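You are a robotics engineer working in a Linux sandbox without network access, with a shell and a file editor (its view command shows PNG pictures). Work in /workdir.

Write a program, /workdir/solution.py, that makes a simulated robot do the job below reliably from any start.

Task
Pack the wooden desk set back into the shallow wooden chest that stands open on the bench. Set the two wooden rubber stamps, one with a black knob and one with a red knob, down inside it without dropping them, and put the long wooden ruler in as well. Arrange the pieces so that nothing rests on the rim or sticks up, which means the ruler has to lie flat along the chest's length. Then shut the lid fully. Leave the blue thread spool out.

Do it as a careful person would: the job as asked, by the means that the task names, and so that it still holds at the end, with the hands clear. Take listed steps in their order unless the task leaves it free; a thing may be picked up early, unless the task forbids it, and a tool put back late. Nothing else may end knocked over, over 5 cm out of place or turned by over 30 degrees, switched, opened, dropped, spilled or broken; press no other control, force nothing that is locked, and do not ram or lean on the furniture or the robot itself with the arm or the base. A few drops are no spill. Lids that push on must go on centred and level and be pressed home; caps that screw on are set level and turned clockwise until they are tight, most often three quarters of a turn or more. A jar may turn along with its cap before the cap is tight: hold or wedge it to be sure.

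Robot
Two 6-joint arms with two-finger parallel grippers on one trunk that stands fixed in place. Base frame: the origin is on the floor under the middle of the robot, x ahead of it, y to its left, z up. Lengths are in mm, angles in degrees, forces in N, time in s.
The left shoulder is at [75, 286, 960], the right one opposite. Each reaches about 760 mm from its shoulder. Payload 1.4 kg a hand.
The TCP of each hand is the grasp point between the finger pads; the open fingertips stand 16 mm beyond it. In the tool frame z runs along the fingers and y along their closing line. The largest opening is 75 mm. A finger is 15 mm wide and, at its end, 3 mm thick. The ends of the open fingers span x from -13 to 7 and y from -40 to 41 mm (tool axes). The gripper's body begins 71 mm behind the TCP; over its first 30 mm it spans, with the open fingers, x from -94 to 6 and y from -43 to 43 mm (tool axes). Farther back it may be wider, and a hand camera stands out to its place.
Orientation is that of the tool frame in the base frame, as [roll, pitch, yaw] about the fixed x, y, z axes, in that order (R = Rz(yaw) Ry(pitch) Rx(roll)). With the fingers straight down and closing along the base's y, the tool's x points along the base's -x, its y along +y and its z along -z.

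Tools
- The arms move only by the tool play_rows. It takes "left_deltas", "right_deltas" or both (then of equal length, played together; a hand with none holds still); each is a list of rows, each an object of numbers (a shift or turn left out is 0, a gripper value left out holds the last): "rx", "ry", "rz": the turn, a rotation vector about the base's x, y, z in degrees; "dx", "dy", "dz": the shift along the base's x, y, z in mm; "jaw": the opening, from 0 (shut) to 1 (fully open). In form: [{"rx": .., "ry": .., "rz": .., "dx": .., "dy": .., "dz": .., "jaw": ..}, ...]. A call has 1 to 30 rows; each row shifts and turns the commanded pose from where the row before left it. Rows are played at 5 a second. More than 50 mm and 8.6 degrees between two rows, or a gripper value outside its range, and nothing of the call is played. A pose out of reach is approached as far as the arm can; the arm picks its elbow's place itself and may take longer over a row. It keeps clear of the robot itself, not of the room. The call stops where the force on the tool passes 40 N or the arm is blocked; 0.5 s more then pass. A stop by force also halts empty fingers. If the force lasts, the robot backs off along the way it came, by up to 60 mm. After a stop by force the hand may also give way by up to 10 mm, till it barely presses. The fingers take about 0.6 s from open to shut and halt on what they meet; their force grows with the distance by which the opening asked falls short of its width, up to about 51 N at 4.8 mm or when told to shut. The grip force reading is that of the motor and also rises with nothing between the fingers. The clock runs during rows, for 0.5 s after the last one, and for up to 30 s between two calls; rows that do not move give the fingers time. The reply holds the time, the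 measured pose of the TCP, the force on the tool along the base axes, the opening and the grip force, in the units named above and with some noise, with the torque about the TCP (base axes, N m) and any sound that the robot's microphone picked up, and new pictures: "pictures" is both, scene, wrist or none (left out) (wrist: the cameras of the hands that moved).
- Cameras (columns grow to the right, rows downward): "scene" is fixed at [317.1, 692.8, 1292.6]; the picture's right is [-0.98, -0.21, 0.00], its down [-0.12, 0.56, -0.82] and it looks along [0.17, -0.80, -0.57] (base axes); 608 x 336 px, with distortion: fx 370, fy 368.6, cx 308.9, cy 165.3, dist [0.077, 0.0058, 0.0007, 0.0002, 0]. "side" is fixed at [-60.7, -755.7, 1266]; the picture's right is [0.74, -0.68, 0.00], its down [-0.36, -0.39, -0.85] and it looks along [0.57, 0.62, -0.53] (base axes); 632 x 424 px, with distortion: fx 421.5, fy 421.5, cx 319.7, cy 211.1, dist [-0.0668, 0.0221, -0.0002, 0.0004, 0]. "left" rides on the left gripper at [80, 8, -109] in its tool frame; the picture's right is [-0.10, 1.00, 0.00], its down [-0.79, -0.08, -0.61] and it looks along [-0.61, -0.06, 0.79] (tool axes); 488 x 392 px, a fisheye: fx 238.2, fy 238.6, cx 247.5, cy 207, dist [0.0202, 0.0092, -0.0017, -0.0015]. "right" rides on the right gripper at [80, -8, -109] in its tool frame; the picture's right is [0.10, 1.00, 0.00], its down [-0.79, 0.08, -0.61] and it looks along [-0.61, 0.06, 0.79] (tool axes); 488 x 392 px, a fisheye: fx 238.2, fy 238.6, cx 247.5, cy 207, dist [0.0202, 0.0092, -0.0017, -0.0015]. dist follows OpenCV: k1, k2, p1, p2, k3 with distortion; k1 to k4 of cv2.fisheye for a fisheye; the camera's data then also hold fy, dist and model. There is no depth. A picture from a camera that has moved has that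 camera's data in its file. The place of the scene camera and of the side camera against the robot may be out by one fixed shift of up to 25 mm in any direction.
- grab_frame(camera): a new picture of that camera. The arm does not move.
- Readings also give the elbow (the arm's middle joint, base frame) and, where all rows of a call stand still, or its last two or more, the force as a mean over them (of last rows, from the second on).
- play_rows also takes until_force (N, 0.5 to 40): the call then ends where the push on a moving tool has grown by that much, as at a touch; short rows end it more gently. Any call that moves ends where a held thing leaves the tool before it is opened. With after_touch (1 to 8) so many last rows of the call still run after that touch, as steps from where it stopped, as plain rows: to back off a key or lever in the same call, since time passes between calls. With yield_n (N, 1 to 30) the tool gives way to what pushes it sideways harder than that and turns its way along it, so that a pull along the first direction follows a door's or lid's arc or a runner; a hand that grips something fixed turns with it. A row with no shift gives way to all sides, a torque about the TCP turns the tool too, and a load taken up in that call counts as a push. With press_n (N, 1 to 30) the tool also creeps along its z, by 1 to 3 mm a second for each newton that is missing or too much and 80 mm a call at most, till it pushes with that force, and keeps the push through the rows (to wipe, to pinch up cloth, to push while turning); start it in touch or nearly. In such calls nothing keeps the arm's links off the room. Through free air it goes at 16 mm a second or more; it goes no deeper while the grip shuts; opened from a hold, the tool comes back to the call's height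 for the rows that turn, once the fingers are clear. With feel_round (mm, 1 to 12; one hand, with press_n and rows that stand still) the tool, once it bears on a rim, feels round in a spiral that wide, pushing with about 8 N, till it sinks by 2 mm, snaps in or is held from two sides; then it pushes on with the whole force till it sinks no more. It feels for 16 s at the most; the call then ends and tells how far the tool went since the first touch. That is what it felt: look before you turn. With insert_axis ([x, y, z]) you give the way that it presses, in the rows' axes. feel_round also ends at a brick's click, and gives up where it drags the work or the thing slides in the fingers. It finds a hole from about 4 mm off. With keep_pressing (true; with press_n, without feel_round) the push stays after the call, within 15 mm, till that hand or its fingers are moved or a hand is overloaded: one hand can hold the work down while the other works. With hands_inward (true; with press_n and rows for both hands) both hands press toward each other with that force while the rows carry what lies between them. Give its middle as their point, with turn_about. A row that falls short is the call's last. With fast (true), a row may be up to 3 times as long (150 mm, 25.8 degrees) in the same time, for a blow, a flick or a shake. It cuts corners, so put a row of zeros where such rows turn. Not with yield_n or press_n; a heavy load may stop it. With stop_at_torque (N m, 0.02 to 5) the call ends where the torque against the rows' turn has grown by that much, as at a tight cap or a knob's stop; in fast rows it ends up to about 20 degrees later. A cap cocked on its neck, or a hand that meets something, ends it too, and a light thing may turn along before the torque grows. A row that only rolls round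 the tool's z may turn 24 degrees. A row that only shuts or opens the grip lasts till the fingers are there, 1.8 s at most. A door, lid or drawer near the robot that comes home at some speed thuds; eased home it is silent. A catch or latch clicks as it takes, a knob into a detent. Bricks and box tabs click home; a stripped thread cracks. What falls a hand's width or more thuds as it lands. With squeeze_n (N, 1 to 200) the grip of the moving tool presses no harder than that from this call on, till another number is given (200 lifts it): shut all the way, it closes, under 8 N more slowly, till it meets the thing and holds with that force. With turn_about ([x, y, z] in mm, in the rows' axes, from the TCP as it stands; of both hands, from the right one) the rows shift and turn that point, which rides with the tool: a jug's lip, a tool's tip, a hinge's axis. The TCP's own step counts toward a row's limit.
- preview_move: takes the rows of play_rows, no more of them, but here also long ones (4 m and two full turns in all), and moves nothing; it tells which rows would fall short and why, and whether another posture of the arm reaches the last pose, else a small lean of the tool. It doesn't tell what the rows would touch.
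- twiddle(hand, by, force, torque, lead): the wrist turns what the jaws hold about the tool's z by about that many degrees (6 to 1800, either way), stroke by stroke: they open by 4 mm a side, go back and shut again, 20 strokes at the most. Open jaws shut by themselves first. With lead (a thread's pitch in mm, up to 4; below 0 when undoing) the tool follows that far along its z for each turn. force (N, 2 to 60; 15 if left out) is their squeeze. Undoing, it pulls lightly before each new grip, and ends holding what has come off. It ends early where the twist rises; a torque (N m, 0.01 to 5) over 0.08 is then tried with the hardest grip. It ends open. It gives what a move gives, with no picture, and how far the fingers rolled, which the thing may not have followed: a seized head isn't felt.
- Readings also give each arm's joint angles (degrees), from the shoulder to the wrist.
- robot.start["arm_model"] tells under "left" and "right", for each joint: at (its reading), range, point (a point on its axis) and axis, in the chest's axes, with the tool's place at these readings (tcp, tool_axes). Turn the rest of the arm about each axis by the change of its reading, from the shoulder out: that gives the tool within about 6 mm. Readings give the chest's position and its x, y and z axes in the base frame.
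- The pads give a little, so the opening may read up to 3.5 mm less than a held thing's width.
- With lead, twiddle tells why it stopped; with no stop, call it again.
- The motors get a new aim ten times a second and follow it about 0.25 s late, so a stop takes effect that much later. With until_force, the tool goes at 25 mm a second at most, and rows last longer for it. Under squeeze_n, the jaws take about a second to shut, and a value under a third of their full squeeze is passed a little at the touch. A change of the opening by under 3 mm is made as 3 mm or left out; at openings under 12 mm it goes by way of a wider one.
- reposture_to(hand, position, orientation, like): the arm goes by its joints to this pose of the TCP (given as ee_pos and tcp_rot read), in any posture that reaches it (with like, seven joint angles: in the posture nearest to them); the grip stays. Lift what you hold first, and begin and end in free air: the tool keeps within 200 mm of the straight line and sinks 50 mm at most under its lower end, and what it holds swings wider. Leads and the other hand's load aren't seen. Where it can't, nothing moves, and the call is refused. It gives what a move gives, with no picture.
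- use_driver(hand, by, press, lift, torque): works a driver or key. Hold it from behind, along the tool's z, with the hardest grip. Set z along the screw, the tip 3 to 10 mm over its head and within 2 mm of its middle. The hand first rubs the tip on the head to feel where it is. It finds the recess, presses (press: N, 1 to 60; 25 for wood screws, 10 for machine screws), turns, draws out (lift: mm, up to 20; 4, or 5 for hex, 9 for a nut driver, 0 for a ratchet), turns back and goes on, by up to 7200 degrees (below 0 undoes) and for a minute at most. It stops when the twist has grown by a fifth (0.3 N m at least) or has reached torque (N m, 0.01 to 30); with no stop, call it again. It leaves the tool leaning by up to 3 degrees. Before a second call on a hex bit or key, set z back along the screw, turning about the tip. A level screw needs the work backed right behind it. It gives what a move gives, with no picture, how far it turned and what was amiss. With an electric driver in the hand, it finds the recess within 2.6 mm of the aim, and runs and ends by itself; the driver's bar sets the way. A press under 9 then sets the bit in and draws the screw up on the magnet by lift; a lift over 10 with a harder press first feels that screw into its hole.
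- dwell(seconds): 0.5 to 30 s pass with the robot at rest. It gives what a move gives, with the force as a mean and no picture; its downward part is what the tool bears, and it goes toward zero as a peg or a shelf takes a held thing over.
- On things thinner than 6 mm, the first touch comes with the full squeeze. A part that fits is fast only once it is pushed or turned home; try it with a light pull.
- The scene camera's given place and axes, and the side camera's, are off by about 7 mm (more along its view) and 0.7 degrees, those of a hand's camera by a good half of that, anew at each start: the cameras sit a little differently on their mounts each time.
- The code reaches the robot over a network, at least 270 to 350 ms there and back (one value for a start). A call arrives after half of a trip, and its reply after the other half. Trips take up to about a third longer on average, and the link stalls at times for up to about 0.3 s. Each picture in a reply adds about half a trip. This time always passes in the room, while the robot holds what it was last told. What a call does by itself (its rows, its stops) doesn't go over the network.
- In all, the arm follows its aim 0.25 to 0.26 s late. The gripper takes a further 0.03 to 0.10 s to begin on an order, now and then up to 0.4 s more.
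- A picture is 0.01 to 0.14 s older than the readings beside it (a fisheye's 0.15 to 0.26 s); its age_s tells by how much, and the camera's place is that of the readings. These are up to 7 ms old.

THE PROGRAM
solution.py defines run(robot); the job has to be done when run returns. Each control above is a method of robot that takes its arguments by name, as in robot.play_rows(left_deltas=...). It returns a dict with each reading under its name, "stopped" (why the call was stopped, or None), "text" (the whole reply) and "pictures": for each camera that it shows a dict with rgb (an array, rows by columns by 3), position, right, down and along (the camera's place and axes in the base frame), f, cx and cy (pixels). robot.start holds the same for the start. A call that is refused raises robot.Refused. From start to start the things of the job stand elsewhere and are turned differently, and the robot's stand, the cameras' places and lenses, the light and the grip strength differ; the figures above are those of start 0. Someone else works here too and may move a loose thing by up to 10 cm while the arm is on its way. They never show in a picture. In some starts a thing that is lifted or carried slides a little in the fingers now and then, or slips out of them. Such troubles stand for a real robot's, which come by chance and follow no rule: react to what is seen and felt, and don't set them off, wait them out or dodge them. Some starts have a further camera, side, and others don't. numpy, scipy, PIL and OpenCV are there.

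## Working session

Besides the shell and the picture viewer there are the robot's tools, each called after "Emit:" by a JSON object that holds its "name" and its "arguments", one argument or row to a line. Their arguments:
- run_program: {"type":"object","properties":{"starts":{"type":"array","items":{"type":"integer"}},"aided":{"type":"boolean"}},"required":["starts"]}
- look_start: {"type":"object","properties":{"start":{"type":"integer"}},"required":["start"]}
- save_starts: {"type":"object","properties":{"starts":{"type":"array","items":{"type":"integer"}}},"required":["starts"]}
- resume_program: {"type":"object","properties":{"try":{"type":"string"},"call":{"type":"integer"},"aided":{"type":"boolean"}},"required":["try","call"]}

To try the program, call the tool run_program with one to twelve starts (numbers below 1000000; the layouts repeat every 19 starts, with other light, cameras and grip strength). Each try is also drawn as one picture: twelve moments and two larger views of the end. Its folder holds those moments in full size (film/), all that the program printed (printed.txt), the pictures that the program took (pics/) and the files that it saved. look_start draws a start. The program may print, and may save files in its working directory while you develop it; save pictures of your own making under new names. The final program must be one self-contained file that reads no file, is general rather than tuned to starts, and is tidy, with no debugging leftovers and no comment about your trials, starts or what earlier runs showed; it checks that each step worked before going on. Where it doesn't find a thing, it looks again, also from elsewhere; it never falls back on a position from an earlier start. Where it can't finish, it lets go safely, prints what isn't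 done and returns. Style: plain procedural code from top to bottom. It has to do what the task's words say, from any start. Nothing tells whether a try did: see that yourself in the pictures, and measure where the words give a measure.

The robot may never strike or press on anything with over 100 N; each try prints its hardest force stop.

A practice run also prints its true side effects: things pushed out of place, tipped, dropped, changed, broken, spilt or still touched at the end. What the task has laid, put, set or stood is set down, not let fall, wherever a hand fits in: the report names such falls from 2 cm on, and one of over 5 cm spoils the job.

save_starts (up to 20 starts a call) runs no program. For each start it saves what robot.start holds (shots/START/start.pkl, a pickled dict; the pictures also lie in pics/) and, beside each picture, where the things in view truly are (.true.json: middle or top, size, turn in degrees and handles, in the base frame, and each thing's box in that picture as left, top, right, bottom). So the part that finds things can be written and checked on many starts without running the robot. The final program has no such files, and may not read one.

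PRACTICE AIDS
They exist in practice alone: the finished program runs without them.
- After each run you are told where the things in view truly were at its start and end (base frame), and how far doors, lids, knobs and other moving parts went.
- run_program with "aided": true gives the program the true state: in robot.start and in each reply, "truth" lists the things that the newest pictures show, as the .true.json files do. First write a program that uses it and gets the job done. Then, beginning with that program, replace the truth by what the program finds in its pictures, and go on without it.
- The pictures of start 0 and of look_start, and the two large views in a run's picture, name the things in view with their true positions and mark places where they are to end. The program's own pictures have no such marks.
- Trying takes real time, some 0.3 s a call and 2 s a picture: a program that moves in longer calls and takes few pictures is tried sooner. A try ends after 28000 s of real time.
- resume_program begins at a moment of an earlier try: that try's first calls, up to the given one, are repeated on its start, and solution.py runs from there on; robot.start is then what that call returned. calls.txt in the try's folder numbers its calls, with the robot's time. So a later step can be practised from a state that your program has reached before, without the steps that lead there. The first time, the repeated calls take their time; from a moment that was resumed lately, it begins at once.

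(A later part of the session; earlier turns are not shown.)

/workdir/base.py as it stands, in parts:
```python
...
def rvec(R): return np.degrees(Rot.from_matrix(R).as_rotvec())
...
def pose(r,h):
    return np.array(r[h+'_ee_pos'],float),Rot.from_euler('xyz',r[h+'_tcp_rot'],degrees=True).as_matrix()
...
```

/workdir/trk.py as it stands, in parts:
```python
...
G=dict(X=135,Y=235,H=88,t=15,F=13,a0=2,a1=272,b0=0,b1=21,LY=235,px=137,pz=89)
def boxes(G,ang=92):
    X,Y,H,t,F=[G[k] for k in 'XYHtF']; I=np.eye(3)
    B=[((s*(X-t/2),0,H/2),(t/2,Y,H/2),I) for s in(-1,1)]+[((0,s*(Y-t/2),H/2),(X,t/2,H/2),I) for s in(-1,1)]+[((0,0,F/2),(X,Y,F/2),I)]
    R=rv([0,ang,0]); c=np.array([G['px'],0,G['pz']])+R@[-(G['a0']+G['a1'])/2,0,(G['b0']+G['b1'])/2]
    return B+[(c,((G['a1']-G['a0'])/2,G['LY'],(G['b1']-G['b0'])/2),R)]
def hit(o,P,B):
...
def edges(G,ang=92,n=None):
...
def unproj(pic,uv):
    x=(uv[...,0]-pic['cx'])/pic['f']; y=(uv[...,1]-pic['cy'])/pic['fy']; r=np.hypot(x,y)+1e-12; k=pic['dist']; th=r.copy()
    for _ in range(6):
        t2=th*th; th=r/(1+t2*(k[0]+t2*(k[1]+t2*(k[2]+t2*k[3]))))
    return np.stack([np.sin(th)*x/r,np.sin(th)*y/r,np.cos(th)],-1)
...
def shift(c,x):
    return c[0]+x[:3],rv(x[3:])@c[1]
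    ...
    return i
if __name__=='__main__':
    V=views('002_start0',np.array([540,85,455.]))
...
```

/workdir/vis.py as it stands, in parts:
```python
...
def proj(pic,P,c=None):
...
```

View /workdir/v/a.png

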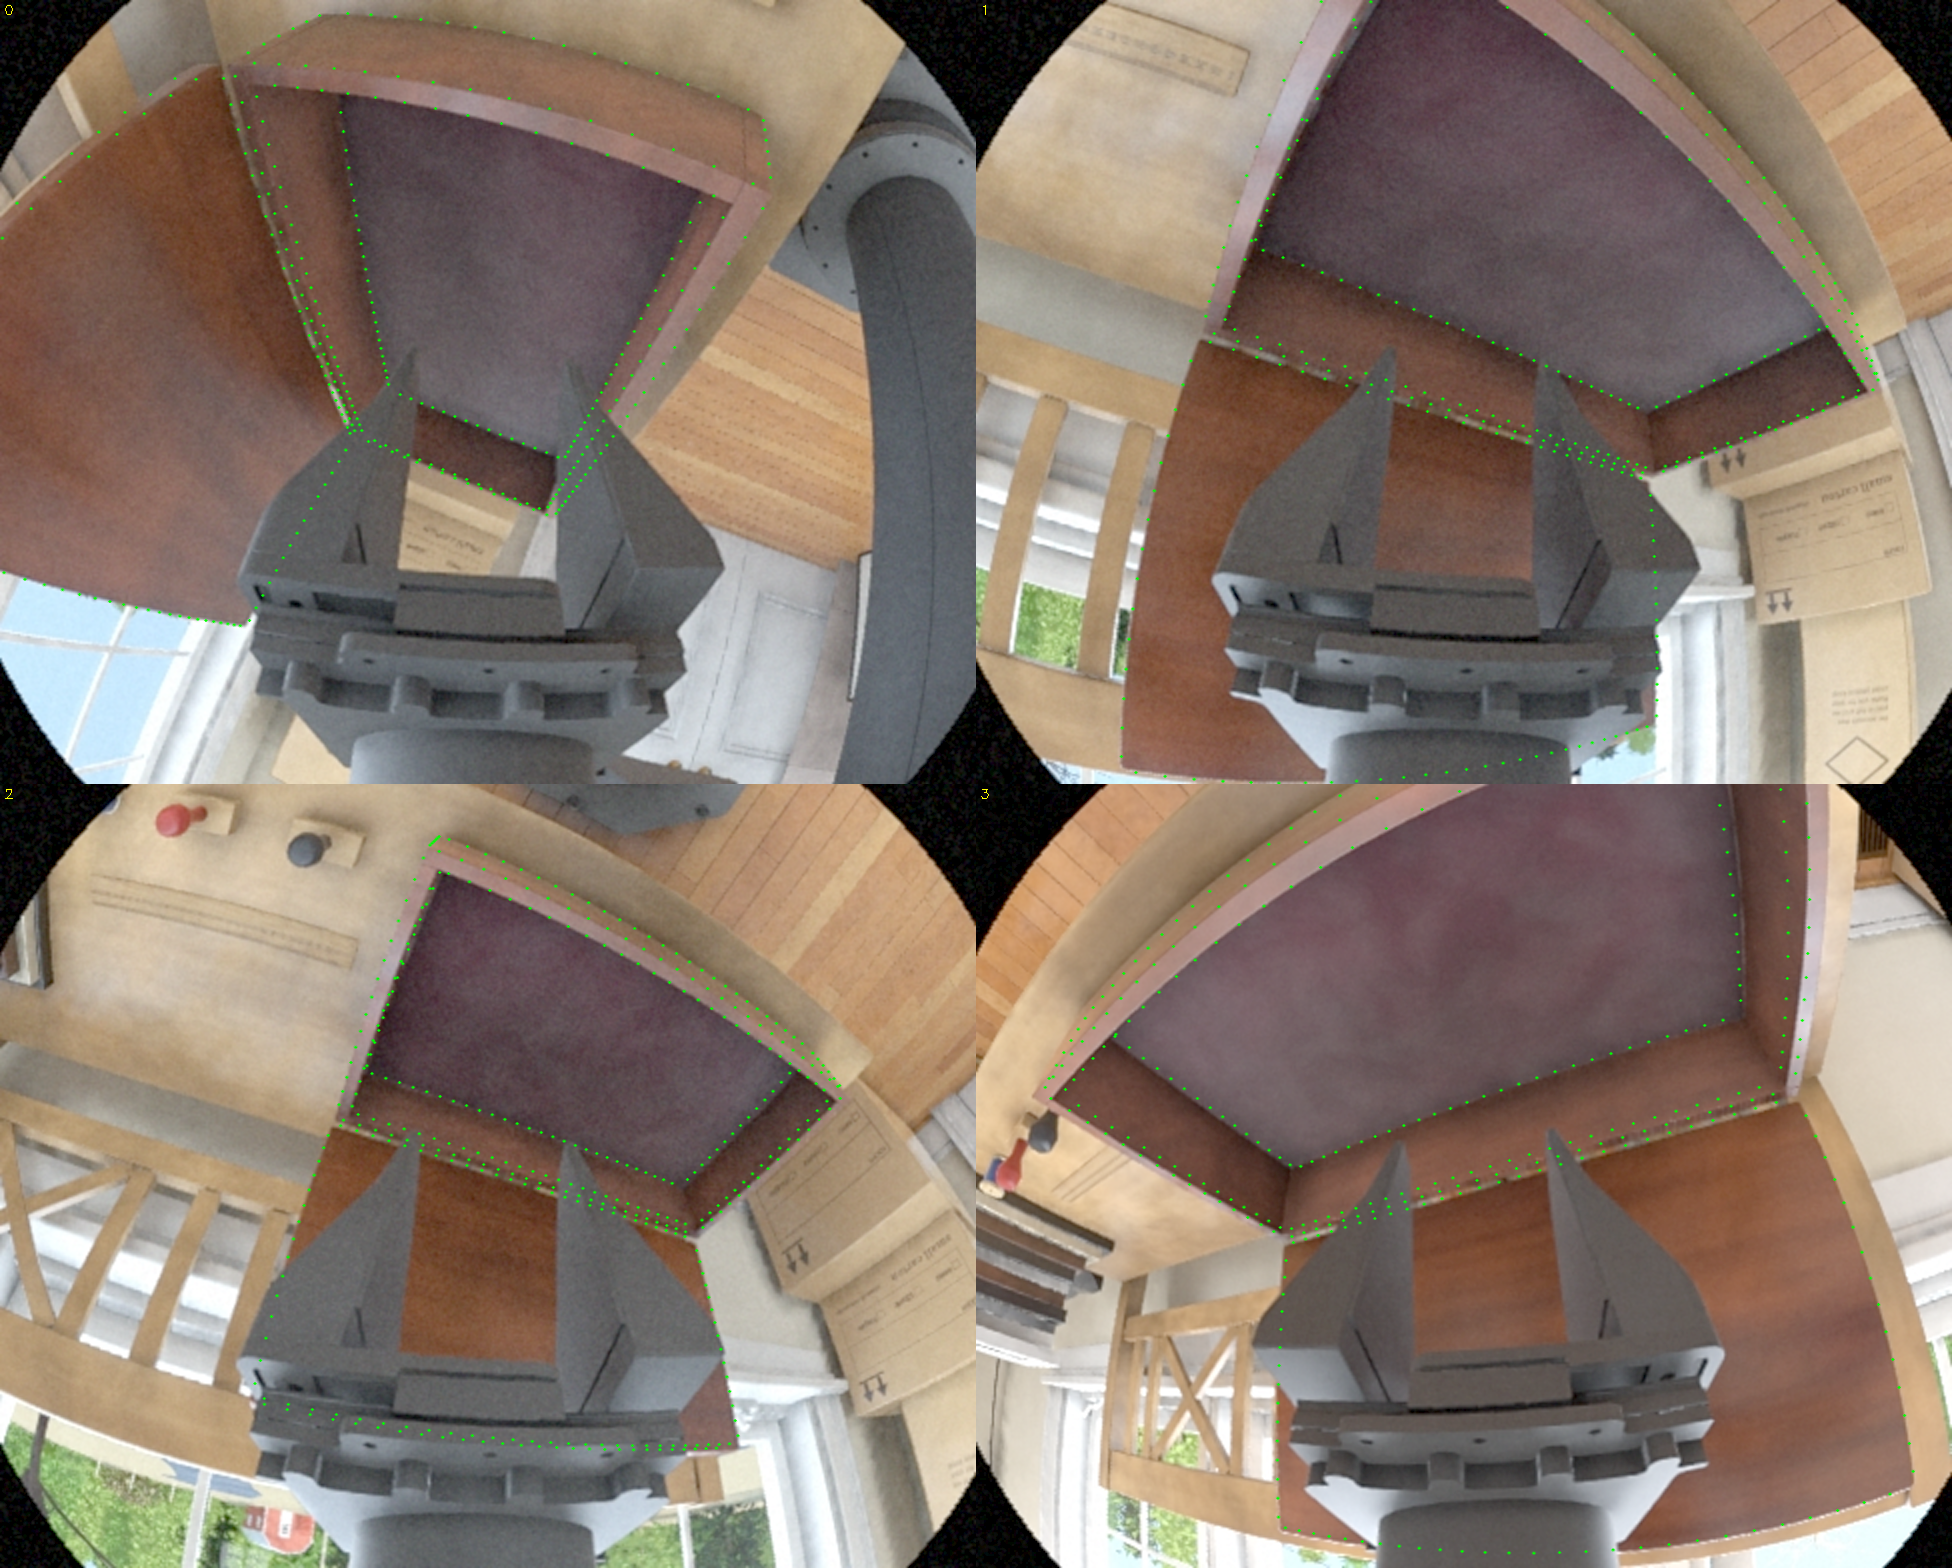

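```bash
cd /workdir; cat > trk2.py <<'E'
from trk import *
G.update(H=88,F=13,t=12,a1=274,b0=2,b1=20,LY=236)
def samples2(pic,c,G,M,ang=92):
    P,T,I=edges(G,ang); B=boxes(G,ang)
    t,_=hit(c[0],P,B); dist=np.linalg.norm(P-c[0],axis=1)
    uv=proj(pic,P,c); tu=proj(pic,P+T,c)-uv; L=np.linalg.norm(tu,axis=1); tu/=L[:,None]; n=tu[:,::-1]*[1,-1]
    ok=((1-t)*dist<1.5)&(uv>4).all(1)&(uv<np.array(M.shape[::-1])-5).all(1)&~((P[:,0]>G['X']-15)&(np.abs(P[:,2]-92)<9))
    k=np.where(ok)[0]; k=k[M[uv[k,1].astype(int),uv[k,0].astype(int)]==0]
    def lab(q):
        d=unproj(pic,q)@c[1].T; t,i=hit(c[0],c[0]+d,B); z=c[0][2]+np.where(i<0,0,t)*d[:,2]
        return np.select([i<0,i==4,i==5,z>G['H']-0.01],[0,2,1,3],1)
    la=lab(uv[k]-0.7*n[k]); lb=lab(uv[k]+0.7*n[k])
    m=la!=lb; k=k[m]; la=la[m]; lb=lb[m]
    n=n[k]*np.where(lb>la,1,-1)[:,None]
    return k,P[k],uv[k],n,np.minimum(la,lb)*4+np.maximum(la,lb),I[k]
def profiles(pic,uv,n,reach):
    img=pic['rgb'].astype(np.float32)
    s=np.arange(-reach,reach+0.01,0.5); tt=n[:,::-1]*[1,-1]
    prof=0
    for w in(-2,-1,0,1,2):
        Q=(uv[:,None]+s[None,:,None]*n[:,None]+w*tt[:,None]).astype(np.float32)
        prof=prof+cv2.remap(img,Q[...,0],Q[...,1],cv2.INTER_LINEAR,borderMode=cv2.BORDER_REPLICATE)/5
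    return s,prof
# kinds: 1 outside->wood, 3 outside->rim, 6 wood->velvet, 7 wood->rim, 11 velvet->rim
def scores(prof,kind):
    a=(prof[:,:-4]+prof[:,1:-3])/2; b=(prof[:,4:]+prof[:,3:-1])/2
    d=(b-a)/((a+b).mean(2,keepdims=True)/2+15)
    l=np.log(b+8)-np.log(a+8)
    mag=np.linalg.norm(d,axis=2); lum=d.sum(2)/3**.5
    k=kind[:,None]
    red=l[...,0]-l[...,1]; blue=l[...,2]-l[...,1]
    sc=np.select([k==1,k==3,k==6],[mag*np.clip(red/0.05,0,1),mag*np.where(red>0,1,0.5),mag*np.clip((blue-red)/0.05,0,1)],np.maximum(lum,0))
    return sc
def track2(pic,c0,G,M,x=None,Pi=None,sigs=(6,3,1.5,1),ang=92):
    x=np.zeros(6) if x is None else x.copy()
    if Pi is None: Pi=np.diag(1/np.array((12,12,12,4,4,4.))**2)
    for sig in sigs:
        c=shift(c0,x)
        k,P,uv,n,kind,I=samples2(pic,c,G,M,ang)
        if len(k)<10: return c,x,None
        s,prof=profiles(pic,uv,n,int(3*sig)+5); sc=scores(prof,kind); s=s[2:-2]
        a,b,cc=sc[:,:-2],sc[:,1:-1],sc[:,2:]
        pk=(b>=a)&(b>cc); pos=s[1:-1]+0.25*(a-cc)/np.minimum(a-2*b+cc,-1e-9)*pk
        st=pk*b**2/(b**2+0.15**2)
        J=np.stack([((proj(pic,P,shift(c0,x+0.01*e))-uv)*n).sum(1)/0.01 for e in np.eye(6)],1)
        x0=x.copy()
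        for sg in sig*np.array([1,1,.85,.7,.7,.6,.6]):
            r=J@(x-x0); e=st*np.exp(-0.5*((pos-r[:,None])/sg)**2); tot=e.sum(1)+1e-9
            tg=(e*pos).sum(1)/tot; w=tot/(tot+0.15); W=w/(sg**2*8)
            H=J.T@(J*W[:,None]); x=x+np.linalg.solve(H+Pi,J.T@(W*(tg-r))-Pi@x)
    r=J@(x-x0)-tg
    return shift(c0,x),x,dict(k=k,P=P,tgt=uv+tg[:,None]*n,n=n,r=r,w=w,I=I,H=H,good=w.mean(),tot=w.sum(),kind=kind)
if __name__=='__main__':
  np.set_printoptions(linewidth=200,suppress=True,precision=2)
  V=pickle.load(open('V.pkl','rb'))
  names=['t','F','H','a1','b0','b1','LY','X']
  for it in range(6):
    A=np.eye(len(names)+5)*0.01; b=np.zeros(len(names)+5); good=[]
    n=np.bincount(edges(G)[2],minlength=40)
    for v in V:
        x=np.r_[v['c'][0]-v['c0'][0],rvec(v['c'][1]@v['c0'][1].T)]
        v['c'],x,m=track2(v['pic'],v['c0'],G,v['M'],x,sigs=(4,2,1.5,1) if it<3 else (1.5,1)); v['m']=m
        good.append(m['good'])
        if m['good']<0.5: continue
        f=lambda c,g,p=v['pic']:((proj(p,edges(g,92,n)[0][m['k']],c)-m['tgt'])*m['n']).sum(1)
        r=f(v['c'],G); p=v['pic']
        Jx=np.stack([(f(shift(v['c'],0.01*e),G)-r)/0.01 for e in np.eye(6)],1)
        Jg=np.stack([(f(v['c'],{**G,k:G[k]+0.01})-r)/0.01 for k in names]+[(m['kind']==k)*1. for k in (1,3,6,7,11)],1)
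        w=m['w']
        Hx=Jx.T@(Jx*w[:,None])+np.diag([.01]*3+[.1]*3); K=np.linalg.solve(Hx,Jx.T*w)
        Jg2=Jg-Jx@K@Jg; r2=r-Jx@K@r
        A+=Jg2.T@(Jg2*w[:,None]); b+=Jg2.T@(w*r2)
    d=-np.linalg.solve(A,b)
    for k,e in zip(names,d): G[k]=round(float(G[k]+e),2)
    print(np.percentile(good,[0,5,25,50,90]),G,d[len(names):],np.sqrt(np.diag(np.linalg.inv(A))))
  pickle.dump(V,open('V2.pkl','wb'))
  from collections import defaultdict
  D=defaultdict(list)
  for v in V:
    m=v['m']
    for i,k,r,w in zip(m['I'],m['kind'],m['r'],m['w']): D[int(i),int(k)].append((r,w))
  P,T,I=edges(G)
  for k in sorted(D):
    a=np.array(D[k]); print(k,P[I==k[0]].mean(0),len(a),a[:,1].mean().round(2),np.percentile(a[a[:,1]>0.05,0],[10,50,90]) if (a[:,1]>.05).any() else '')
E
time python3 trk2.py
```

```text
[0.38 0.5  0.69 0.73 0.79] {'X': 134.19, 'Y': 235, 'H': 86.8, 't': 11.98, 'F': 13.83, 'a0': 2, 'a1': 271.31, 'b0': 3.63, 'b1': 18.99, 'LY': 236.17, 'px': 137, 'pz': 89} [-0.26 -0.15  0.47 -0.04 -0.07] [0.07 0.2  0.15 0.23 0.27 0.28 0.13 0.07 0.04 0.04 0.05 0.03 0.04]
[0.4  0.49 0.67 0.71 0.79] {'X': 134.23, 'Y': 235, 'H': 86.7, 't': 12.24, 'F': 13.92, 'a0': 2, 'a1': 271.01, 'b0': 3.3, 'b1': 18.24, 'LY': 236.46, 'px': 137, 'pz': 89} [-0.01 -0.03  0.32  0.04 -0.01] [0.07 0.2  0.14 0.22 0.25 0.28 0.13 0.06 0.03 0.03 0.05 0.03 0.04]
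[0.39 0.53 0.7  0.73 0.79] {'X': 134.14, 'Y': 235, 'H': 86.7, 't': 12.3, 'F': 14.13, 'a0': 2, 'a1': 270.87, 'b0': 3.55, 'b1': 18.16, 'LY': 236.48, 'px': 137, 'pz': 89} [-0.07 -0.05  0.36  0.06 -0.01] [0.07 0.2  0.14 0.22 0.25 0.27 0.13 0.06 0.03 0.03 0.05 0.03 0.04]
[0.41 0.53 0.7  0.73 0.79] {'X': 134.12, 'Y': 235, 'H': 86.69, 't': 12.33, 'F': 14.23, 'a0': 2, 'a1': 270.82, 'b0': 3.6, 'b1': 18.07, 'LY': 236.51, 'px': 137, 'pz': 89} [-0.05 -0.04  0.38  0.06 -0.01] [0.07 0.2  0.14 0.22 0.25 0.27 0.13 0.06 0.03 0.03 0.05 0.03 0.04]
[0.33 0.48 0.69 0.73 0.79] {'X': 134.1, 'Y': 235, 'H': 86.62, 't': 12.36, 'F': 14.24, 'a0': 2, 'a1': 270.72, 'b0': 3.67, 'b1': 17.98, 'LY': 236.55, 'px': 137, 'pz': 89} [-0.03 -0.02  0.38  0.07  0.01] [0.07 0.2  0.14 0.22 0.25 0.27 0.13 0.06 0.03 0.03 0.05 0.03 0.04]
[0.42 0.53 0.7  0.73 0.79] {'X': 134.1, 'Y': 235, 'H': 86.66, 't': 12.36, 'F': 14.28, 'a0': 2, 'a1': 270.72, 'b0': 3.7, 'b1': 18.02, 'LY': 236.52, 'px': 137, 'pz': 89} [-0.06 -0.03  0.38  0.07 -0.  ] [0.07 0.2  0.14 0.22 0.25 0.27 0.13 0.06 0.03 0.03 0.05 0.03 0.04]
(0, 1) [  -0. -235.    0.] 1564 0.77 [-0.38 -0.02  0.49]
(1, 3) [  -0.   -235.     86.66] 1252 0.69 [-0.26  0.16  0.58]
(1, 7) [  -0.   -235.     86.66] 1286 0.61 [-0.63  0.03  0.51]
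(3, 3) [ -0.   235.    86.66] 1803 0.61 [-1.15  0.04  0.73]
(4, 1) [-134.1   -0.     0. ] 2155 0.6 [-0.47  0.06  0.58]
(4, 2) [-134.1   -0.     0. ] 1200 0.79 [-0.19  0.02  0.25]
(6, 3) [-134.1    -0.     86.66] 889 0.65 [-0.34  0.11  0.66]
(6, 7) [-134.1    -0.     86.66] 3113 0.41 [-0.8  -0.1   0.34]
(8, 1) [-134.1  -235.     43.33] 687 0.66 [-0.57 -0.02  0.46]
(8, 3) [-134.1  -235.     43.33] 7 0.8 [-0.37 -0.09  0.27]
(8, 6) [-134.1  -235.     43.33] 2 0.84 [-0.32 -0.3  -0.28]
(9, 1) [-134.1   235.     43.33] 567 0.67 [-0.71 -0.11  0.19]
(9, 3) [-134.1   235.     43.33] 32 0.72 [-0.58 -0.3   0.33]
(10, 1) [ 134.1  -235.     43.33] 521 0.76 [-0.51  0.02  0.48]
(10, 3) [ 134.1  -235.     43.33] 20 0.71 [-0.24  0.17  0.31]
(12, 6) [  -0.   -222.64   14.28] 1055 0.73 [-0.96 -0.27  0.2 ]
(12, 7) [  -0.   -222.64   14.28] 1 0.84 [0.05 0.05 0.05]
(12, 11) [  -0.   -222.64   14.28] 139 0.85 [-0.49 -0.1   0.25]
(13, 7) [  -0.   -222.64   86.66] 1456 0.83 [-0.36 -0.05  0.25]
(13, 11) [  -0.   -222.64   86.66] 1136 0.84 [-0.25  0.03  0.33]
(14, 6) [ -0.   222.64  14.28] 2039 0.76 [-0.78 -0.24  0.18]
(14, 7) [ -0.   222.64  14.28] 1 0.72 [-0.61 -0.61 -0.61]
(14, 11) [ -0.   222.64  14.28] 33 0.84 [-0.52 -0.35 -0.09]
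(15, 7) [ -0.   222.64  86.66] 1930 0.83 [-0.61 -0.17  0.11]
(15, 11) [ -0.   222.64  86.66] 27 0.85 [0.03 0.25 0.48]
(16, 6) [-121.74   -0.     14.28] 1171 0.74 [-1.03 -0.39 -0.  ]
(16, 7) [-121.74   -0.     14.28] 1 0.46 [-1.1 -1.1 -1.1]
(16, 11) [-121.74   -0.     14.28] 48 0.85 [-0.17  0.14  0.41]
(17, 6) [121.74  -0.    14.28] 4204 0.72 [-0.7  -0.13  0.38]
(17, 7) [121.74  -0.    14.28] 8 0.57 [-0.74  0.01  0.64]
(18, 7) [-121.74   -0.     86.66] 1332 0.81 [-0.49 -0.07  0.35]
(18, 11) [-121.74   -0.     86.66] 2649 0.78 [-0.25 -0.02  0.29]
(20, 1) [ 145.46 -236.52  225.15] 685 0.79 [-0.22  0.06  0.45]
(21, 1) [ 159.77 -236.52  224.65] 607 0.62 [-0.91  0.14  0.95]
(22, 1) [145.46 236.52 225.15] 981 0.84 [-0.25 -0.    0.27]
(24, 1) [150.15  -0.   359.43] 646 0.82 [-0.07  0.24  0.67]
(26, 1) [164.46  -0.   358.93] 561 0.83 [-0.62 -0.19  0.26]
real	1m8.454s
user	1m49.308s
sys	0m0.320s
```

```bash
cd /workdir; cat > fitk.py <<'E'
from trk2 import *
np.set_printoptions(linewidth=200,suppress=True,precision=1)
V=pickle.load(open('V2.pkl','rb'))
C={1:(540,185),2:(540,185),5:(440,35),7:(490,85),9:(540,85),12:(440,85)}
Z=np.array([0,0,1.])
def joints(h,r):
    s=1 if h=='right' else -1; q=np.radians(np.delete(r[h+'_joint angles'],2)); p,R=pose(r,h)
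    B=np.array([60,-300*s,960.]); e=np.array([np.cos(s*q[0]),np.sin(s*q[0]),0]); n=np.cross(Z,e)
    d=lambda a:np.cos(a)*e+np.sin(a)*Z
    S=B+20*e; up=np.pi/2-q[1]; E=S+264*d(up); fore=up-(q[2]-np.radians(13.7)); J=E+252.3*d(fore); el=fore-np.radians(13.7)-q[3]; W=J+74*d(el)
    return [(B,Z),(S,n),(E,n),(J,n),(W,d(el+np.pi/2)),(W,R[:,2])],q
def jac(v):
    cp=v['c0'][0]+[*C[v['s']],455]; Js,q=joints(v['h'],v['r']); p,R=pose(v['r'],v['h'])
    A=[np.r_[np.cross(a,cp-o)*np.pi/180,a] for o,a in Js]
    A+=[np.r_[R[:,i],0,0,0] for i in range(3)]+[np.r_[0,0,0,R[:,i]] for i in range(3)]
    A+=[np.r_[np.eye(3)[i],0,0,0] for i in range(3)]
    return np.array(A).T
if __name__=='__main__':
  for s in C:
    for h in('right','left'):
        W=[v for v in V if v['s']==s and v['h']==h]
        sp=np.r_[[2,2,2,3,3,3],[3]*3,[.5]*3,[.1]*3]; A=np.diag(1/sp**2); b=np.zeros(len(sp))
        Q=np.diag(np.r_[[1.5]*3,[.3]*3]**2)
        for v in W:
            v['x']=np.r_[v['c'][0]-v['c0'][0],rvec(v['c'][1]@v['c0'][1].T)]; v['J']=jac(v)
            v['cov']=np.linalg.inv(v['m']['H']+np.diag(1/np.array((12,12,12,4,4,4.))**2))
            Wi=np.linalg.inv(v['cov']+Q)*(v['m']['good']>0.58); A+=v['J'].T@Wi@v['J']; b+=v['J'].T@Wi@v['x']
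        th=np.linalg.solve(A,b); print(s,h,th[:6],th[6:9],th[9:12])
        for v in W: print('     ',v['x'],'res',v['x']-v['J']@th,'sd',np.sqrt(np.diag(v['cov'])),round(v['m']['good'],2))
E
python3 fitk.py
```

```text
1 right [-1.4  2.  -3.5  5.7 -0.8  2.6] [-0.1  0.  -2.9] [-0.2  0.1  0. ]
      [ 4.2 -4.   7.8 -2.6  3.  -3.8] res [ 0.8 -4.8 -7.6 -0.2 -0.4  0.2] sd [3.1 3.8 4.8 0.4 0.3 0.2] 0.65
      [ 1.  -7.3  5.5 -2.7  3.1 -4.1] res [-0.  -1.5 -2.8 -0.2 -0.   0. ] sd [1.6 2.3 2.7 0.3 0.2 0.1] 0.7
      [-3.2 -5.6  7.8 -2.6  3.6 -3.9] res [-1.5 -0.8  0.1 -0.2 -0.2  0.2] sd [3.1 2.8 4.  0.5 0.6 0.2] 0.73
      [  0.2 -11.7   7.5  -2.7   4.9  -3.4] res [ 5.8  0.6  5.7 -0.3  0.5  0.5] sd [1.6 1.1 1.8 0.3 0.2 0.2] 0.8
      [  1.1 -19.9   0.1  -2.2   5.9  -3.5] res [ 4.5 -6.4  3.6  0.1  1.6  0.5] sd [1.4 0.6 1.2 0.1 0.2 0.2] 0.73
      [ -0.  -30.    2.4  -0.9   4.2  -3.6] res [  1.3 -22.1  -0.9   1.2   0.7   0.4] sd [0.7 0.8 1.6 0.2 0.2 0.1] 0.55
      [ 3.  -1.3 -0.  -1.   3.5 -3.6] res [-0.4  0.2 -5.3  0.5  0.1  0.4] sd [1.  1.  2.2 0.2 0.2 0.1] 0.66
      [-0.6  7.5  3.  -0.2  3.8 -4.1] res [-0.8  9.3  1.4  0.1 -0.2 -0.1] sd [1.5 2.5 1.6 0.3 0.3 0.3] 0.79
      [ -7.1 -13.4   3.6  -2.    5.5  -4.2] res [ 2.9  1.7  4.   0.   0.4 -0.4] sd [5.5 1.3 1.2 0.2 0.4 0.9] 0.81
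      [  4.5 -13.8   9.8  -3.2   3.4  -3.6] res [ 7.9 -1.4  2.8 -0.   0.2  0.4] sd [2.7 1.6 2.  0.3 0.4 0.2] 0.71
      [ 1.1 -9.2  1.8 -2.6  3.1 -3.9] res [-0.  -3.7 -6.7  0.1  0.1  0.1] sd [1.6 2.3 2.8 0.3 0.2 0.1] 0.68
      [ 4.5  3.7 11.6 -0.6  3.8 -3.8] res [ 2.7  2.2 -6.6 -0.  -0.4  0.3] sd [2.8 2.  3.1 0.2 0.3 0.2] 0.7
1 left [-0.1  1.1 -2.4  3.7  0.7  2. ] [-1.4  6.5  2.9] [ 0.3 -0.  -0.3]
      [-2.7 10.1 -0.1  2.1  1.1 -1.5] res [-3.8 -1.5 -5.6  0.5 -0.6  0.2] sd [3.2 7.5 2.4 0.6 0.3 0.2] 0.66
      [ 2.9 10.7  2.5  1.   2.4 -1.4] res [ 0.2 -0.4 -0.9 -0.1  0.1  0.2] sd [1.3 2.2 1.2 0.2 0.2 0.1] 0.69
      [ 7.   8.9  1.9  1.5  2.5 -1.5] res [ 0.6 -0.8  2.3  0.1  0.3 -0.2] sd [0.6 1.1 0.7 0.1 0.1 0.1] 0.7
      [18.5 -2.5  2.8  0.6  3.1 -1.6] res [ 8.  -0.9  3.9 -0.2  0.7  0.1] sd [1.6 1.3 1.1 0.2 0.2 0.2] 0.77
      [10.6  1.   1.3  1.8  2.3 -1.2] res [-3.3  3.2 -2.4 -0.1 -0.2 -0.1] sd [2.7 1.4 1.4 0.2 0.4 0.1] 0.71
      [ 2.9  9.   2.6  1.2  2.3 -1.7] res [ 0.1 -2.2 -0.9  0.1  0.1 -0.1] sd [1.2 2.1 1.1 0.2 0.2 0.1] 0.68
2 right [ 1.  -0.4  0.6 -1.2 -2.2  0.4] [ 7.2 -1.  -4.4] [-0.3 -0.4  0. ]
      [-11.    0.4   0.6  -0.4  -2.9   0.4] res [-2.1 -0.3  1.2  0.1 -0.3 -0.1] sd [3.5 3.8 4.2 0.3 0.3 0.2] 0.7
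      [-12.1   3.4   0.1  -0.9  -2.7   0.2] res [-3.   1.9 -1.2 -0.4 -0.3 -0. ] sd [1.5 2.2 2.5 0.3 0.2 0.1] 0.73
      [-3.7 -4.1  3.5 -0.2 -1.6  0.1] res [ 1.2 -1.3 -0.9  0.7  0.3 -0.1] sd [1.5 1.4 2.3 0.2 0.2 0.2] 0.75
      [-0.6 -1.2  8.7 -1.4 -1.8  0.5] res [-2.2  2.9  1.4 -0.2 -0.4  0.1] sd [1.6 1.  1.6 0.3 0.2 0.2] 0.78
      [ 0.4 -6.   8.1 -0.9 -1.1 -0.2] res [ 1.8 -1.8  2.1 -0.4  0.4  0.1] sd [1.3 0.5 1.2 0.1 0.2 0.2] 0.74
      [-7.7 -2.  -0.4 -0.7 -2.3 -0.4] res [ 0.8 -2.9 -1.4 -0.4 -0.2 -0.1] sd [0.5 0.7 1.3 0.1 0.2 0.1] 0.69
      [-8.3  2.6 -1.4 -0.6 -2.2  0.1] res [ 0.3 -0.2 -1.5  0.2  0.2  0.1] sd [0.9 0.9 2.  0.2 0.2 0.1] 0.75
      [-8.7  7.5 -1.3 -1.1 -2.4 -0.6] res [-1.2  4.9 -2.1  0.  -0.4 -0.4] sd [1.3 1.8 1.5 0.2 0.3 0.2] 0.8
      [ 2.4 -4.6  6.5 -1.4 -1.5  0.5] res [-0.1 -0.4  0.7 -0.  -0.3  0.2] sd [2.  0.8 1.  0.2 0.2 0.3] 0.8
      [ 0.3  0.2  7.7 -1.  -1.8  0.5] res [ 0.1  1.6 -0.9 -0.2  0.  -0. ] sd [2.5 1.3 2.  0.3 0.4 0.2] 0.71
      [-10.5   2.    0.4  -1.   -2.7  -0. ] res [-1.5  0.5 -1.  -0.5 -0.3 -0.3] sd [1.5 2.2 2.6 0.3 0.2 0.1] 0.73
      [-10.4   1.5   6.5  -1.5  -2.    0.4] res [-3.6  1.3  4.7  0.4 -0.5 -0.1] sd [2.7 2.  3.4 0.2 0.3 0.2] 0.76
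2 left [ 0.3 -1.2  1.1 -0.7 -1.5  1.2] [ 4.   0.  -4.8] [ 0.5 -0.1  0. ]
      [-7.2  0.1  6.9 -2.1 -0.5 -0.8] res [-0.2 -3.   1.5  0.1 -0.2  0.2] sd [3.  7.4 2.  0.6 0.3 0.2] 0.78
      [-6.2  3.6  6.1 -2.  -0.6 -1.1] res [ 0.6  0.8 -0.1 -0.1  0.   0.1] sd [1.1 2.1 1.1 0.2 0.2 0.1] 0.77
      [-5.8  4.9  4.3 -1.3 -0.6 -1.9] res [-1.   0.7 -1.5  0.1  0.  -0.3] sd [0.5 1.1 0.7 0.1 0.1 0.1] 0.77
      [ 3.9  3.8  7.2 -1.5 -0.2 -1. ] res [ 2.6 -0.9  1.4  0.1  0.3 -0. ] sd [1.7 1.3 1.3 0.2 0.2 0.2] 0.76
      [-5.4  5.7  5.3 -1.  -0.3 -1.5] res [-3.4  0.9 -0.3 -0.1 -0.3  0.1] sd [2.4 1.4 1.4 0.2 0.4 0.1] 0.79
      [-6.6  2.1  6.  -1.9 -0.5 -1.4] res [ 0.2 -0.6 -0.3 -0.   0.  -0.1] sd [1.1 2.  1.  0.2 0.2 0.1] 0.79
5 right [ 0.2 -0.4  0.  -0.2 -0.9 -1.2] [ 5.1 -1.1 -1.9] [-0.2 -0.4  0. ]
      [-1.9 -4.1  8.9 -0.6 -0.8  1.3] res [ 3.4 -0.1  6.   0.1  0.   0. ] sd [3.5 2.7 3.2 0.3 0.3 0.2] 0.62
      [-6.  -3.3  2.  -1.  -1.7  1. ] res [-3.1  1.6  0.3 -0.6 -0.4 -0.2] sd [1.7 2.1 2.4 0.3 0.3 0.1] 0.7
      [-0.9 -4.5  1.  -0.6 -1.5  1.2] res [-1.8  2.  -2.  -0.2 -0.5  0. ] sd [1.7 1.4 2.1 0.2 0.3 0.2] 0.66
      [ 6.2 -4.2  4.2 -0.5 -0.9  1.5] res [ 0.4  1.6  0.3 -0.1 -0.3  0.2] sd [1.6 1.  1.6 0.3 0.2 0.2] 0.76
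      [ 6.6 -7.7  5.8 -0.8 -0.5  1. ] res [ 1.5 -2.4  1.8 -0.2  0.6  0.1] sd [1.2 0.4 1.1 0.1 0.2 0.2] 0.72
      [-0.5 -8.6 -0.3 -0.5 -1.3  0.9] res [ 0.5 -3.7 -1.2 -0.   0.1  0. ] sd [0.6 0.6 1.3 0.1 0.2 0.1] 0.67
      [-2.8 -4.4 -1.8 -0.4 -1.   1.1] res [ 0.9 -0.5 -2.5  0.5  0.1  0.1] sd [1.1 0.9 2.1 0.2 0.2 0.1] 0.67
      [-2.5  0.3 -1.5 -0.9 -1.1  0.7] res [ 1.1  4.8 -2.3  0.4 -0.4 -0.2] sd [1.4 1.7 1.6 0.2 0.3 0.2] 0.75
      [ 7.4 -5.5  2.3 -0.5 -0.8  1.6] res [ 1.2  0.7 -0.7  0.  -0.1  0.3] sd [2.  0.8 1.  0.2 0.2 0.3] 0.79
      [ 5.3 -5.2  5.2 -0.4 -0.7  1.3] res [ 0.2 -0.7  0.  -0.2 -0.   0. ] sd [2.5 1.4 1.9 0.3 0.4 0.2] 0.74
      [-5.3 -3.5  2.9 -1.  -1.6  0.9] res [-2.5  1.5  1.1 -0.7 -0.3 -0.3] sd [1.7 2.1 2.5 0.3 0.3 0.1] 0.69
      [-6.1 -3.1  1.9 -0.6 -1.4  1.2] res [-1.3  0.9 -0.4  0.1 -0.5 -0.1] sd [2.7 2.6 3.4 0.3 0.3 0.2] 0.64
5 left [-0.4 -0.5  0.7 -1.   1.5  0.7] [-1.1  3.5 -2. ] [ 0.3 -0.3 -0.2]
      [-11.1  -4.2   5.6   0.9   0.1  -0.4] res [-11.4  -9.3   7.2   0.8   2.1   0.5] sd [4.9 8.1 2.3 0.7 0.5 0.2] 0.51
      [-18.7  23.8  -4.   -2.   -0.7   0.5] res [-19.   18.7  -3.6  -2.6   1.2   1.2] sd [1.8 2.8 1.7 0.3 0.3 0.2] 0.42
      [ 2.9  6.4  1.6  0.4 -1.8 -0.7] res [ 0.9  2.3 -0.8 -0.1 -0.  -0.4] sd [0.5 1.1 0.7 0.1 0.1 0.1] 0.72
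      [ 8.9 -2.1  7.7  0.5 -0.7 -0.7] res [ 3.6 -0.6  2.4 -0.2  0.6  0.2] sd [1.6 1.1 1.2 0.2 0.2 0.2] 0.73
      [-5.1 -2.2  4.8  0.5 -2.1 -0.3] res [-6.6 -0.8 -2.   0.2 -0.8  0.1] sd [2.6 1.4 1.4 0.2 0.4 0.1] 0.74
      [-1.   3.9 -1.8  0.6 -2.  -0.7] res [-1.3 -1.1 -1.5  0.1 -0.1  0.1] sd [1.2 2.1 1.  0.2 0.2 0.1] 0.63
7 right [ 1.   0.5 -1.2  0.3 -2.1 -4.9] [0.1 2.6 3.5] [ 0.  -0.2 -0.3]
      [-0.3  0.3  1.3 -2.3 -1.5  5.9] res [-2.6  5.8  4.5 -0.4 -0.3 -0.3] sd [2.9 2.2 2.1 0.2 0.3 0.2] 0.66
      [ 4.5 -1.5 -4.3 -2.9 -2.4  5.5] res [-0.9  0.8 -0.7 -0.5 -0.5 -0.3] sd [1.7 1.7 2.  0.2 0.3 0.1] 0.7
      [14.9 -2.2 -0.1 -1.8 -1.2  5.9] res [ 2.8 -1.5  1.3  0.6  0.6  0.1] sd [1.8 1.4 1.9 0.2 0.2 0.2] 0.68
      [12.9  7.9 -0.2 -1.7 -2.4  6.2] res [-1.1  2.8  0.1  0.1 -0.4  0.2] sd [1.5 1.  1.3 0.3 0.2 0.2] 0.78
      [14.6  5.8  5.1 -3.5 -3.   4.6] res [ 2.9 -1.3  2.9 -0.7  0.3 -0. ] sd [1.1 0.4 1.1 0.1 0.1 0.1] 0.7
      [11.6 -4.2 -6.7 -3.4 -3.   4.8] res [ 3.8 -4.  -3.  -0.2 -0.3  0. ] sd [0.6 0.5 1.2 0.1 0.2 0.1] 0.68
      [ 5.5 -4.  -5.8 -3.4 -1.1  5.3] res [-0.8  0.8 -1.6  0.2  0.1  0.1] sd [0.9 0.8 2.  0.2 0.2 0.1] 0.72
      [ 4.8 -0.4 -5.5 -3.9 -0.7  4.7] res [-2.7  6.1 -1.3  0.3 -0.2 -0.1] sd [1.1 1.2 1.5 0.2 0.2 0.1] 0.8
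      [12.   6.8 -0.7 -1.8 -3.1  5.7] res [-1.7  1.5 -0.1  0.1 -0.4  0. ] sd [2.1 0.8 1.  0.2 0.2 0.3] 0.79
      [15.   5.7  1.  -1.4 -0.9  6.3] res [ 3.1 -1.4  0.5  0.   0.4  0. ] sd [2.3 1.5 1.8 0.3 0.3 0.2] 0.71
      [ 4.4 -0.9 -3.8 -3.  -2.4  5.6] res [-1.1  1.3 -0.1 -0.7 -0.4 -0.2] sd [1.7 1.6 2.  0.2 0.3 0.1] 0.71
      [-0.6 -3.2 -2.1 -1.8 -1.   6.1] res [-5.4  4.4 -0.7  0.4 -0.4 -0.1] sd [2.6 2.4 3.9 0.3 0.3 0.2] 0.7
7 left [-0.7 -0.8  2.1 -4.3  0.2 -0.1] [-1.2  2.1  0.7] [ 0.  -0.1 -0.1]
      [  8.4 -11.1  12.   -1.2   2.8  -0.1] res [ 7.2 -9.6 22.8  0.7  5.4  0.3] sd [4.7 8.3 2.8 0.6 0.4 0.3] 0.49
      [-26.2   2.3  -6.2  -1.5  -2.1  -0.3] res [-27.5   3.6   2.   -0.3   0.9   0.1] sd [2.2 5.6 1.9 0.6 0.3 0.2] 0.44
      [ 4.2 -1.3 -4.7 -1.3 -3.1 -0.6] res [ 1.7  1.1 -2.  -0.  -0.1 -0.2] sd [0.5 1.1 0.7 0.1 0.1 0.1] 0.73
      [ 6.5 -1.2 -1.3 -1.3 -2.3 -0.3] res [ 2.8  4.9  0.7 -0.5  0.6  0.1] sd [2.1 3.7 1.2 0.2 0.3 0.2] 0.74
      [-7.7 -5.4 -3.  -1.6 -3.8 -0.2] res [-7.8 -1.4 -1.6  0.1 -1.1  0.3] sd [2.5 1.5 1.4 0.2 0.4 0.1] 0.71
      [-0.   0.6 -8.9 -1.3 -3.  -0.5] res [-1.4  2.1 -0.9 -0.1  0.  -0.2] sd [1.  1.8 0.9 0.2 0.2 0.1] 0.72
9 right [-0.4  2.4 -4.2  6.1 -1.3  0.2] [-4.2 -2.3  3. ] [-0.4  0.6  0.2]
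      [ 4.4 -7.2 -1.9 -2.8  3.  -0.7] res [ -1.7  -3.7 -12.1  -0.1  -0.8   0.1] sd [3.2 3.8 3.8 0.3 0.3 0.2] 0.74
      [ 7.2 -8.1 -1.9 -2.7  3.9 -0.9] res [ 0.7 -5.  -6.1  0.3 -0.   0. ] sd [1.5 2.2 2.7 0.3 0.2 0.1] 0.76
      [ 3.8  3.5  2.4 -3.   4.2 -0.9] res [-3.2  3.6  0.5 -0.5 -0.4  0. ] sd [1.6 1.4 2.4 0.2 0.3 0.2] 0.77
      [ 6.3  2.7 -1.  -2.6  4.9 -0.5] res [ 4.8  2.2  4.1 -0.1  0.3  0.3] sd [1.6 1.1 1.6 0.3 0.2 0.2] 0.77
      [ 7.8 -5.4 -5.5 -3.1  5.4 -1.1] res [ 4.9 -6.1  1.6  0.1  1.3  0.2] sd [1.2 0.5 1.  0.1 0.2 0.2] 0.75
      [ 6.9 -6.3 -0.4 -2.9  4.3 -1.1] res [ 1.9 -3.2  1.3  0.   0.3  0. ] sd [0.6 0.5 1.4 0.1 0.2 0.1] 0.66
      [ 6.9 -0.8 -1.7 -1.4  4.8 -0.8] res [-1.2  3.2 -2.7  0.3  0.3  0.3] sd [1.  0.9 2.2 0.2 0.2 0.1] 0.77
      [ 6.2  4.5  0.7 -0.2  5.1 -1.1] res [0.5 9.1 3.6 0.2 0.1 0.1] sd [1.5 3.  1.8 0.3 0.3 0.3] 0.79
      [ 6.1  0.9 -2.  -2.1  5.5 -0.2] res [9.7 1.1 3.8 0.  0.7 0.5] sd [2.1 0.8 1.  0.2 0.2 0.3] 0.79
      [ 8.7 -2.5  0.7 -3.5  4.  -0.6] res [ 5.  -3.6  0.9  0.1  0.2  0.1] sd [2.7 1.5 1.9 0.3 0.4 0.2] 0.74
      [ 7.7 -8.7 -2.7 -2.7  4.  -0.9] res [ 1.2 -5.6 -6.8  0.3  0.1  0. ] sd [1.6 2.4 2.8 0.3 0.3 0.1] 0.75
      [ 6.   3.2  7.2 -1.2  4.4 -0.7] res [-2.2  7.  -6.1 -0.4 -0.5  0.1] sd [2.5 2.9 3.8 0.3 0.3 0.2] 0.76
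9 left [-2.2 -1.2  2.  -3.   4.4 -2.8] [ 0.6  0.7 -1.3] [ 0.2  0.  -0.1]
      [  6.   -0.1 -28.1   2.1   0.2   1.1] res [ 12.9   6.8 -17.7   0.7   4.7   0.4] sd [3.8 9.2 3.6 0.7 0.4 0.3] 0.47
      [ -4.9 -10.6  -5.1   2.3  -3.6   1.5] res [ 0.1  1.4 -0.4 -0.2  0.   0.2] sd [1.1 2.  1.  0.2 0.2 0.1] 0.76
      [ -5.6 -11.7  -0.9   1.6  -3.2   2. ] res [-0.1  1.  -2.5  0.1 -0.2 -0.2] sd [0.5 1.1 0.7 0.1 0.1 0.1] 0.79
      [ -1.  -11.9  13.8   3.8  -2.1   0.9] res [ 2.2 -1.4  2.8  0.   0.5  0.1] sd [1.8 1.2 1.3 0.2 0.3 0.2] 0.73
      [-16.4  -8.8   7.5   1.2  -4.2   2.3] res [-4.  -0.6 -0.6  0.1 -0.6  0.1] sd [2.3 1.4 1.3 0.2 0.3 0.1] 0.8
      [ -5.2 -12.2  -4.8   2.3  -3.7   1.2] res [-0.1 -0.1 -0.1 -0.1  0.1 -0.1] sd [1.  1.9 0.9 0.2 0.2 0.1] 0.77
12 right [ 0.1 -0.4  0.1 -0.5  0.1  0.8] [ 2.9  0.5 -2.1] [-0.2 -0.2 -0. ]
      [-2.7  2.8 10.6  0.3 -0.9 -0.9] res [ 0.4  0.3  8.7 -0.1 -0.  -0.2] sd [3.  2.4 3.1 0.2 0.3 0.1] 0.71
      [-5.6  3.   2.2  0.7 -0.8 -0.9] res [-2.4  1.1  0.1 -0.2 -0.2 -0.3] sd [1.5 2.1 2.4 0.3 0.2 0.1] 0.76
      [-4.1  2.4 -0.6  0.6 -1.  -0.5] res [-1.8  2.6 -2.3 -0.2 -0.5  0.1] sd [1.3 1.2 2.  0.2 0.2 0.2] 0.71
      [-2.7 -0.4  1.1  0.4 -0.9 -0.5] res [-2.9  2.  -1.4 -0.1 -0.6  0.1] sd [1.4 0.7 1.2 0.2 0.2 0.2] 0.8
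      [-0.7 -3.3  2.3  0.7  0.2 -0.4] res [-0.2 -1.4  0.8 -0.2  0.3  0. ] sd [1.2 0.5 1.2 0.1 0.2 0.2] 0.75
      [-2.2 -0.4  0.6  1.1 -0.4 -0.5] res [ 0.4 -2.2 -1.1  0.   0.1 -0.1] sd [0.5 0.6 1.2 0.1 0.2 0.1] 0.68
      [-0.8  1.2  0.1  1.2 -0.7 -0.4] res [ 1.2 -1.8 -1.3  0.4  0.1  0.1] sd [0.9 0.8 2.1 0.2 0.2 0.1] 0.73
      [-1.9  5.3 -2.   0.4 -1.5 -0.7] res [-0.6  3.  -3.1 -0.2 -0.6 -0.3] sd [1.3 1.8 1.5 0.2 0.3 0.2] 0.79
      [-0.7 -2.7  2.   0.3 -0.7 -0.3] res [-1.4 -0.  -0.4 -0.1 -0.4  0.2] sd [1.9 0.7 1.  0.2 0.2 0.3] 0.8
      [-1.2 -0.5  1.2  0.6 -0.2 -0.7] res [-0.2  1.3 -1.8 -0.1  0.2 -0. ] sd [2.4 1.2 1.9 0.3 0.4 0.1] 0.71
      [-5.2  3.8  2.5  0.6 -0.8 -0.8] res [-2.   2.   0.4 -0.3 -0.2 -0.2] sd [1.5 2.1 2.4 0.3 0.2 0.1] 0.76
      [-3.3  2.   5.9  0.3 -1.2 -0.7] res [-0.8 -0.4  4.3 -0.  -0.3 -0. ] sd [2.5 2.  3.  0.2 0.3 0.1] 0.73
12 left [ 0.2  0.4 -1.4  2.7  1.4  0.3] [ 0.   1.1 -1.1] [ 0.3 -0.1 -0.1]
      [-14.5  -5.   10.3   2.9   1.5   0.1] res [-14.5  -9.8   4.1   1.1   1.4   0.2] sd [5.7 8.5 2.5 0.7 0.5 0.2] 0.49
      [1.1 3.1 4.4 1.7 0.6 0.2] res [-0.1 -0.4 -1.3  0.  -0.1  0.2] sd [1.2 2.2 1.1 0.2 0.2 0.1] 0.75
      [1.6 3.4 3.9 1.7 1.1 0.1] res [ 0.   0.   1.   0.   0.2 -0.3] sd [0.5 1.  0.7 0.1 0.1 0.1] 0.78
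      [ 7.7  1.4  8.3  1.7  2.1 -0.1] res [ 4.8 -1.3  2.4 -0.   0.6  0.1] sd [2.  1.  1.3 0.2 0.3 0.1] 0.74
      [1.1 1.7 7.6 2.1 1.  0.5] res [-1.   1.   0.3  0.   0.   0.1] sd [2.6 1.3 1.3 0.2 0.4 0.1] 0.75
      [1.1 1.9 4.7 1.9 0.7 0. ] res [-0.  -1.7 -0.8  0.2 -0.  -0. ] sd [1.1 2.  1.  0.2 0.2 0.1] 0.8
```

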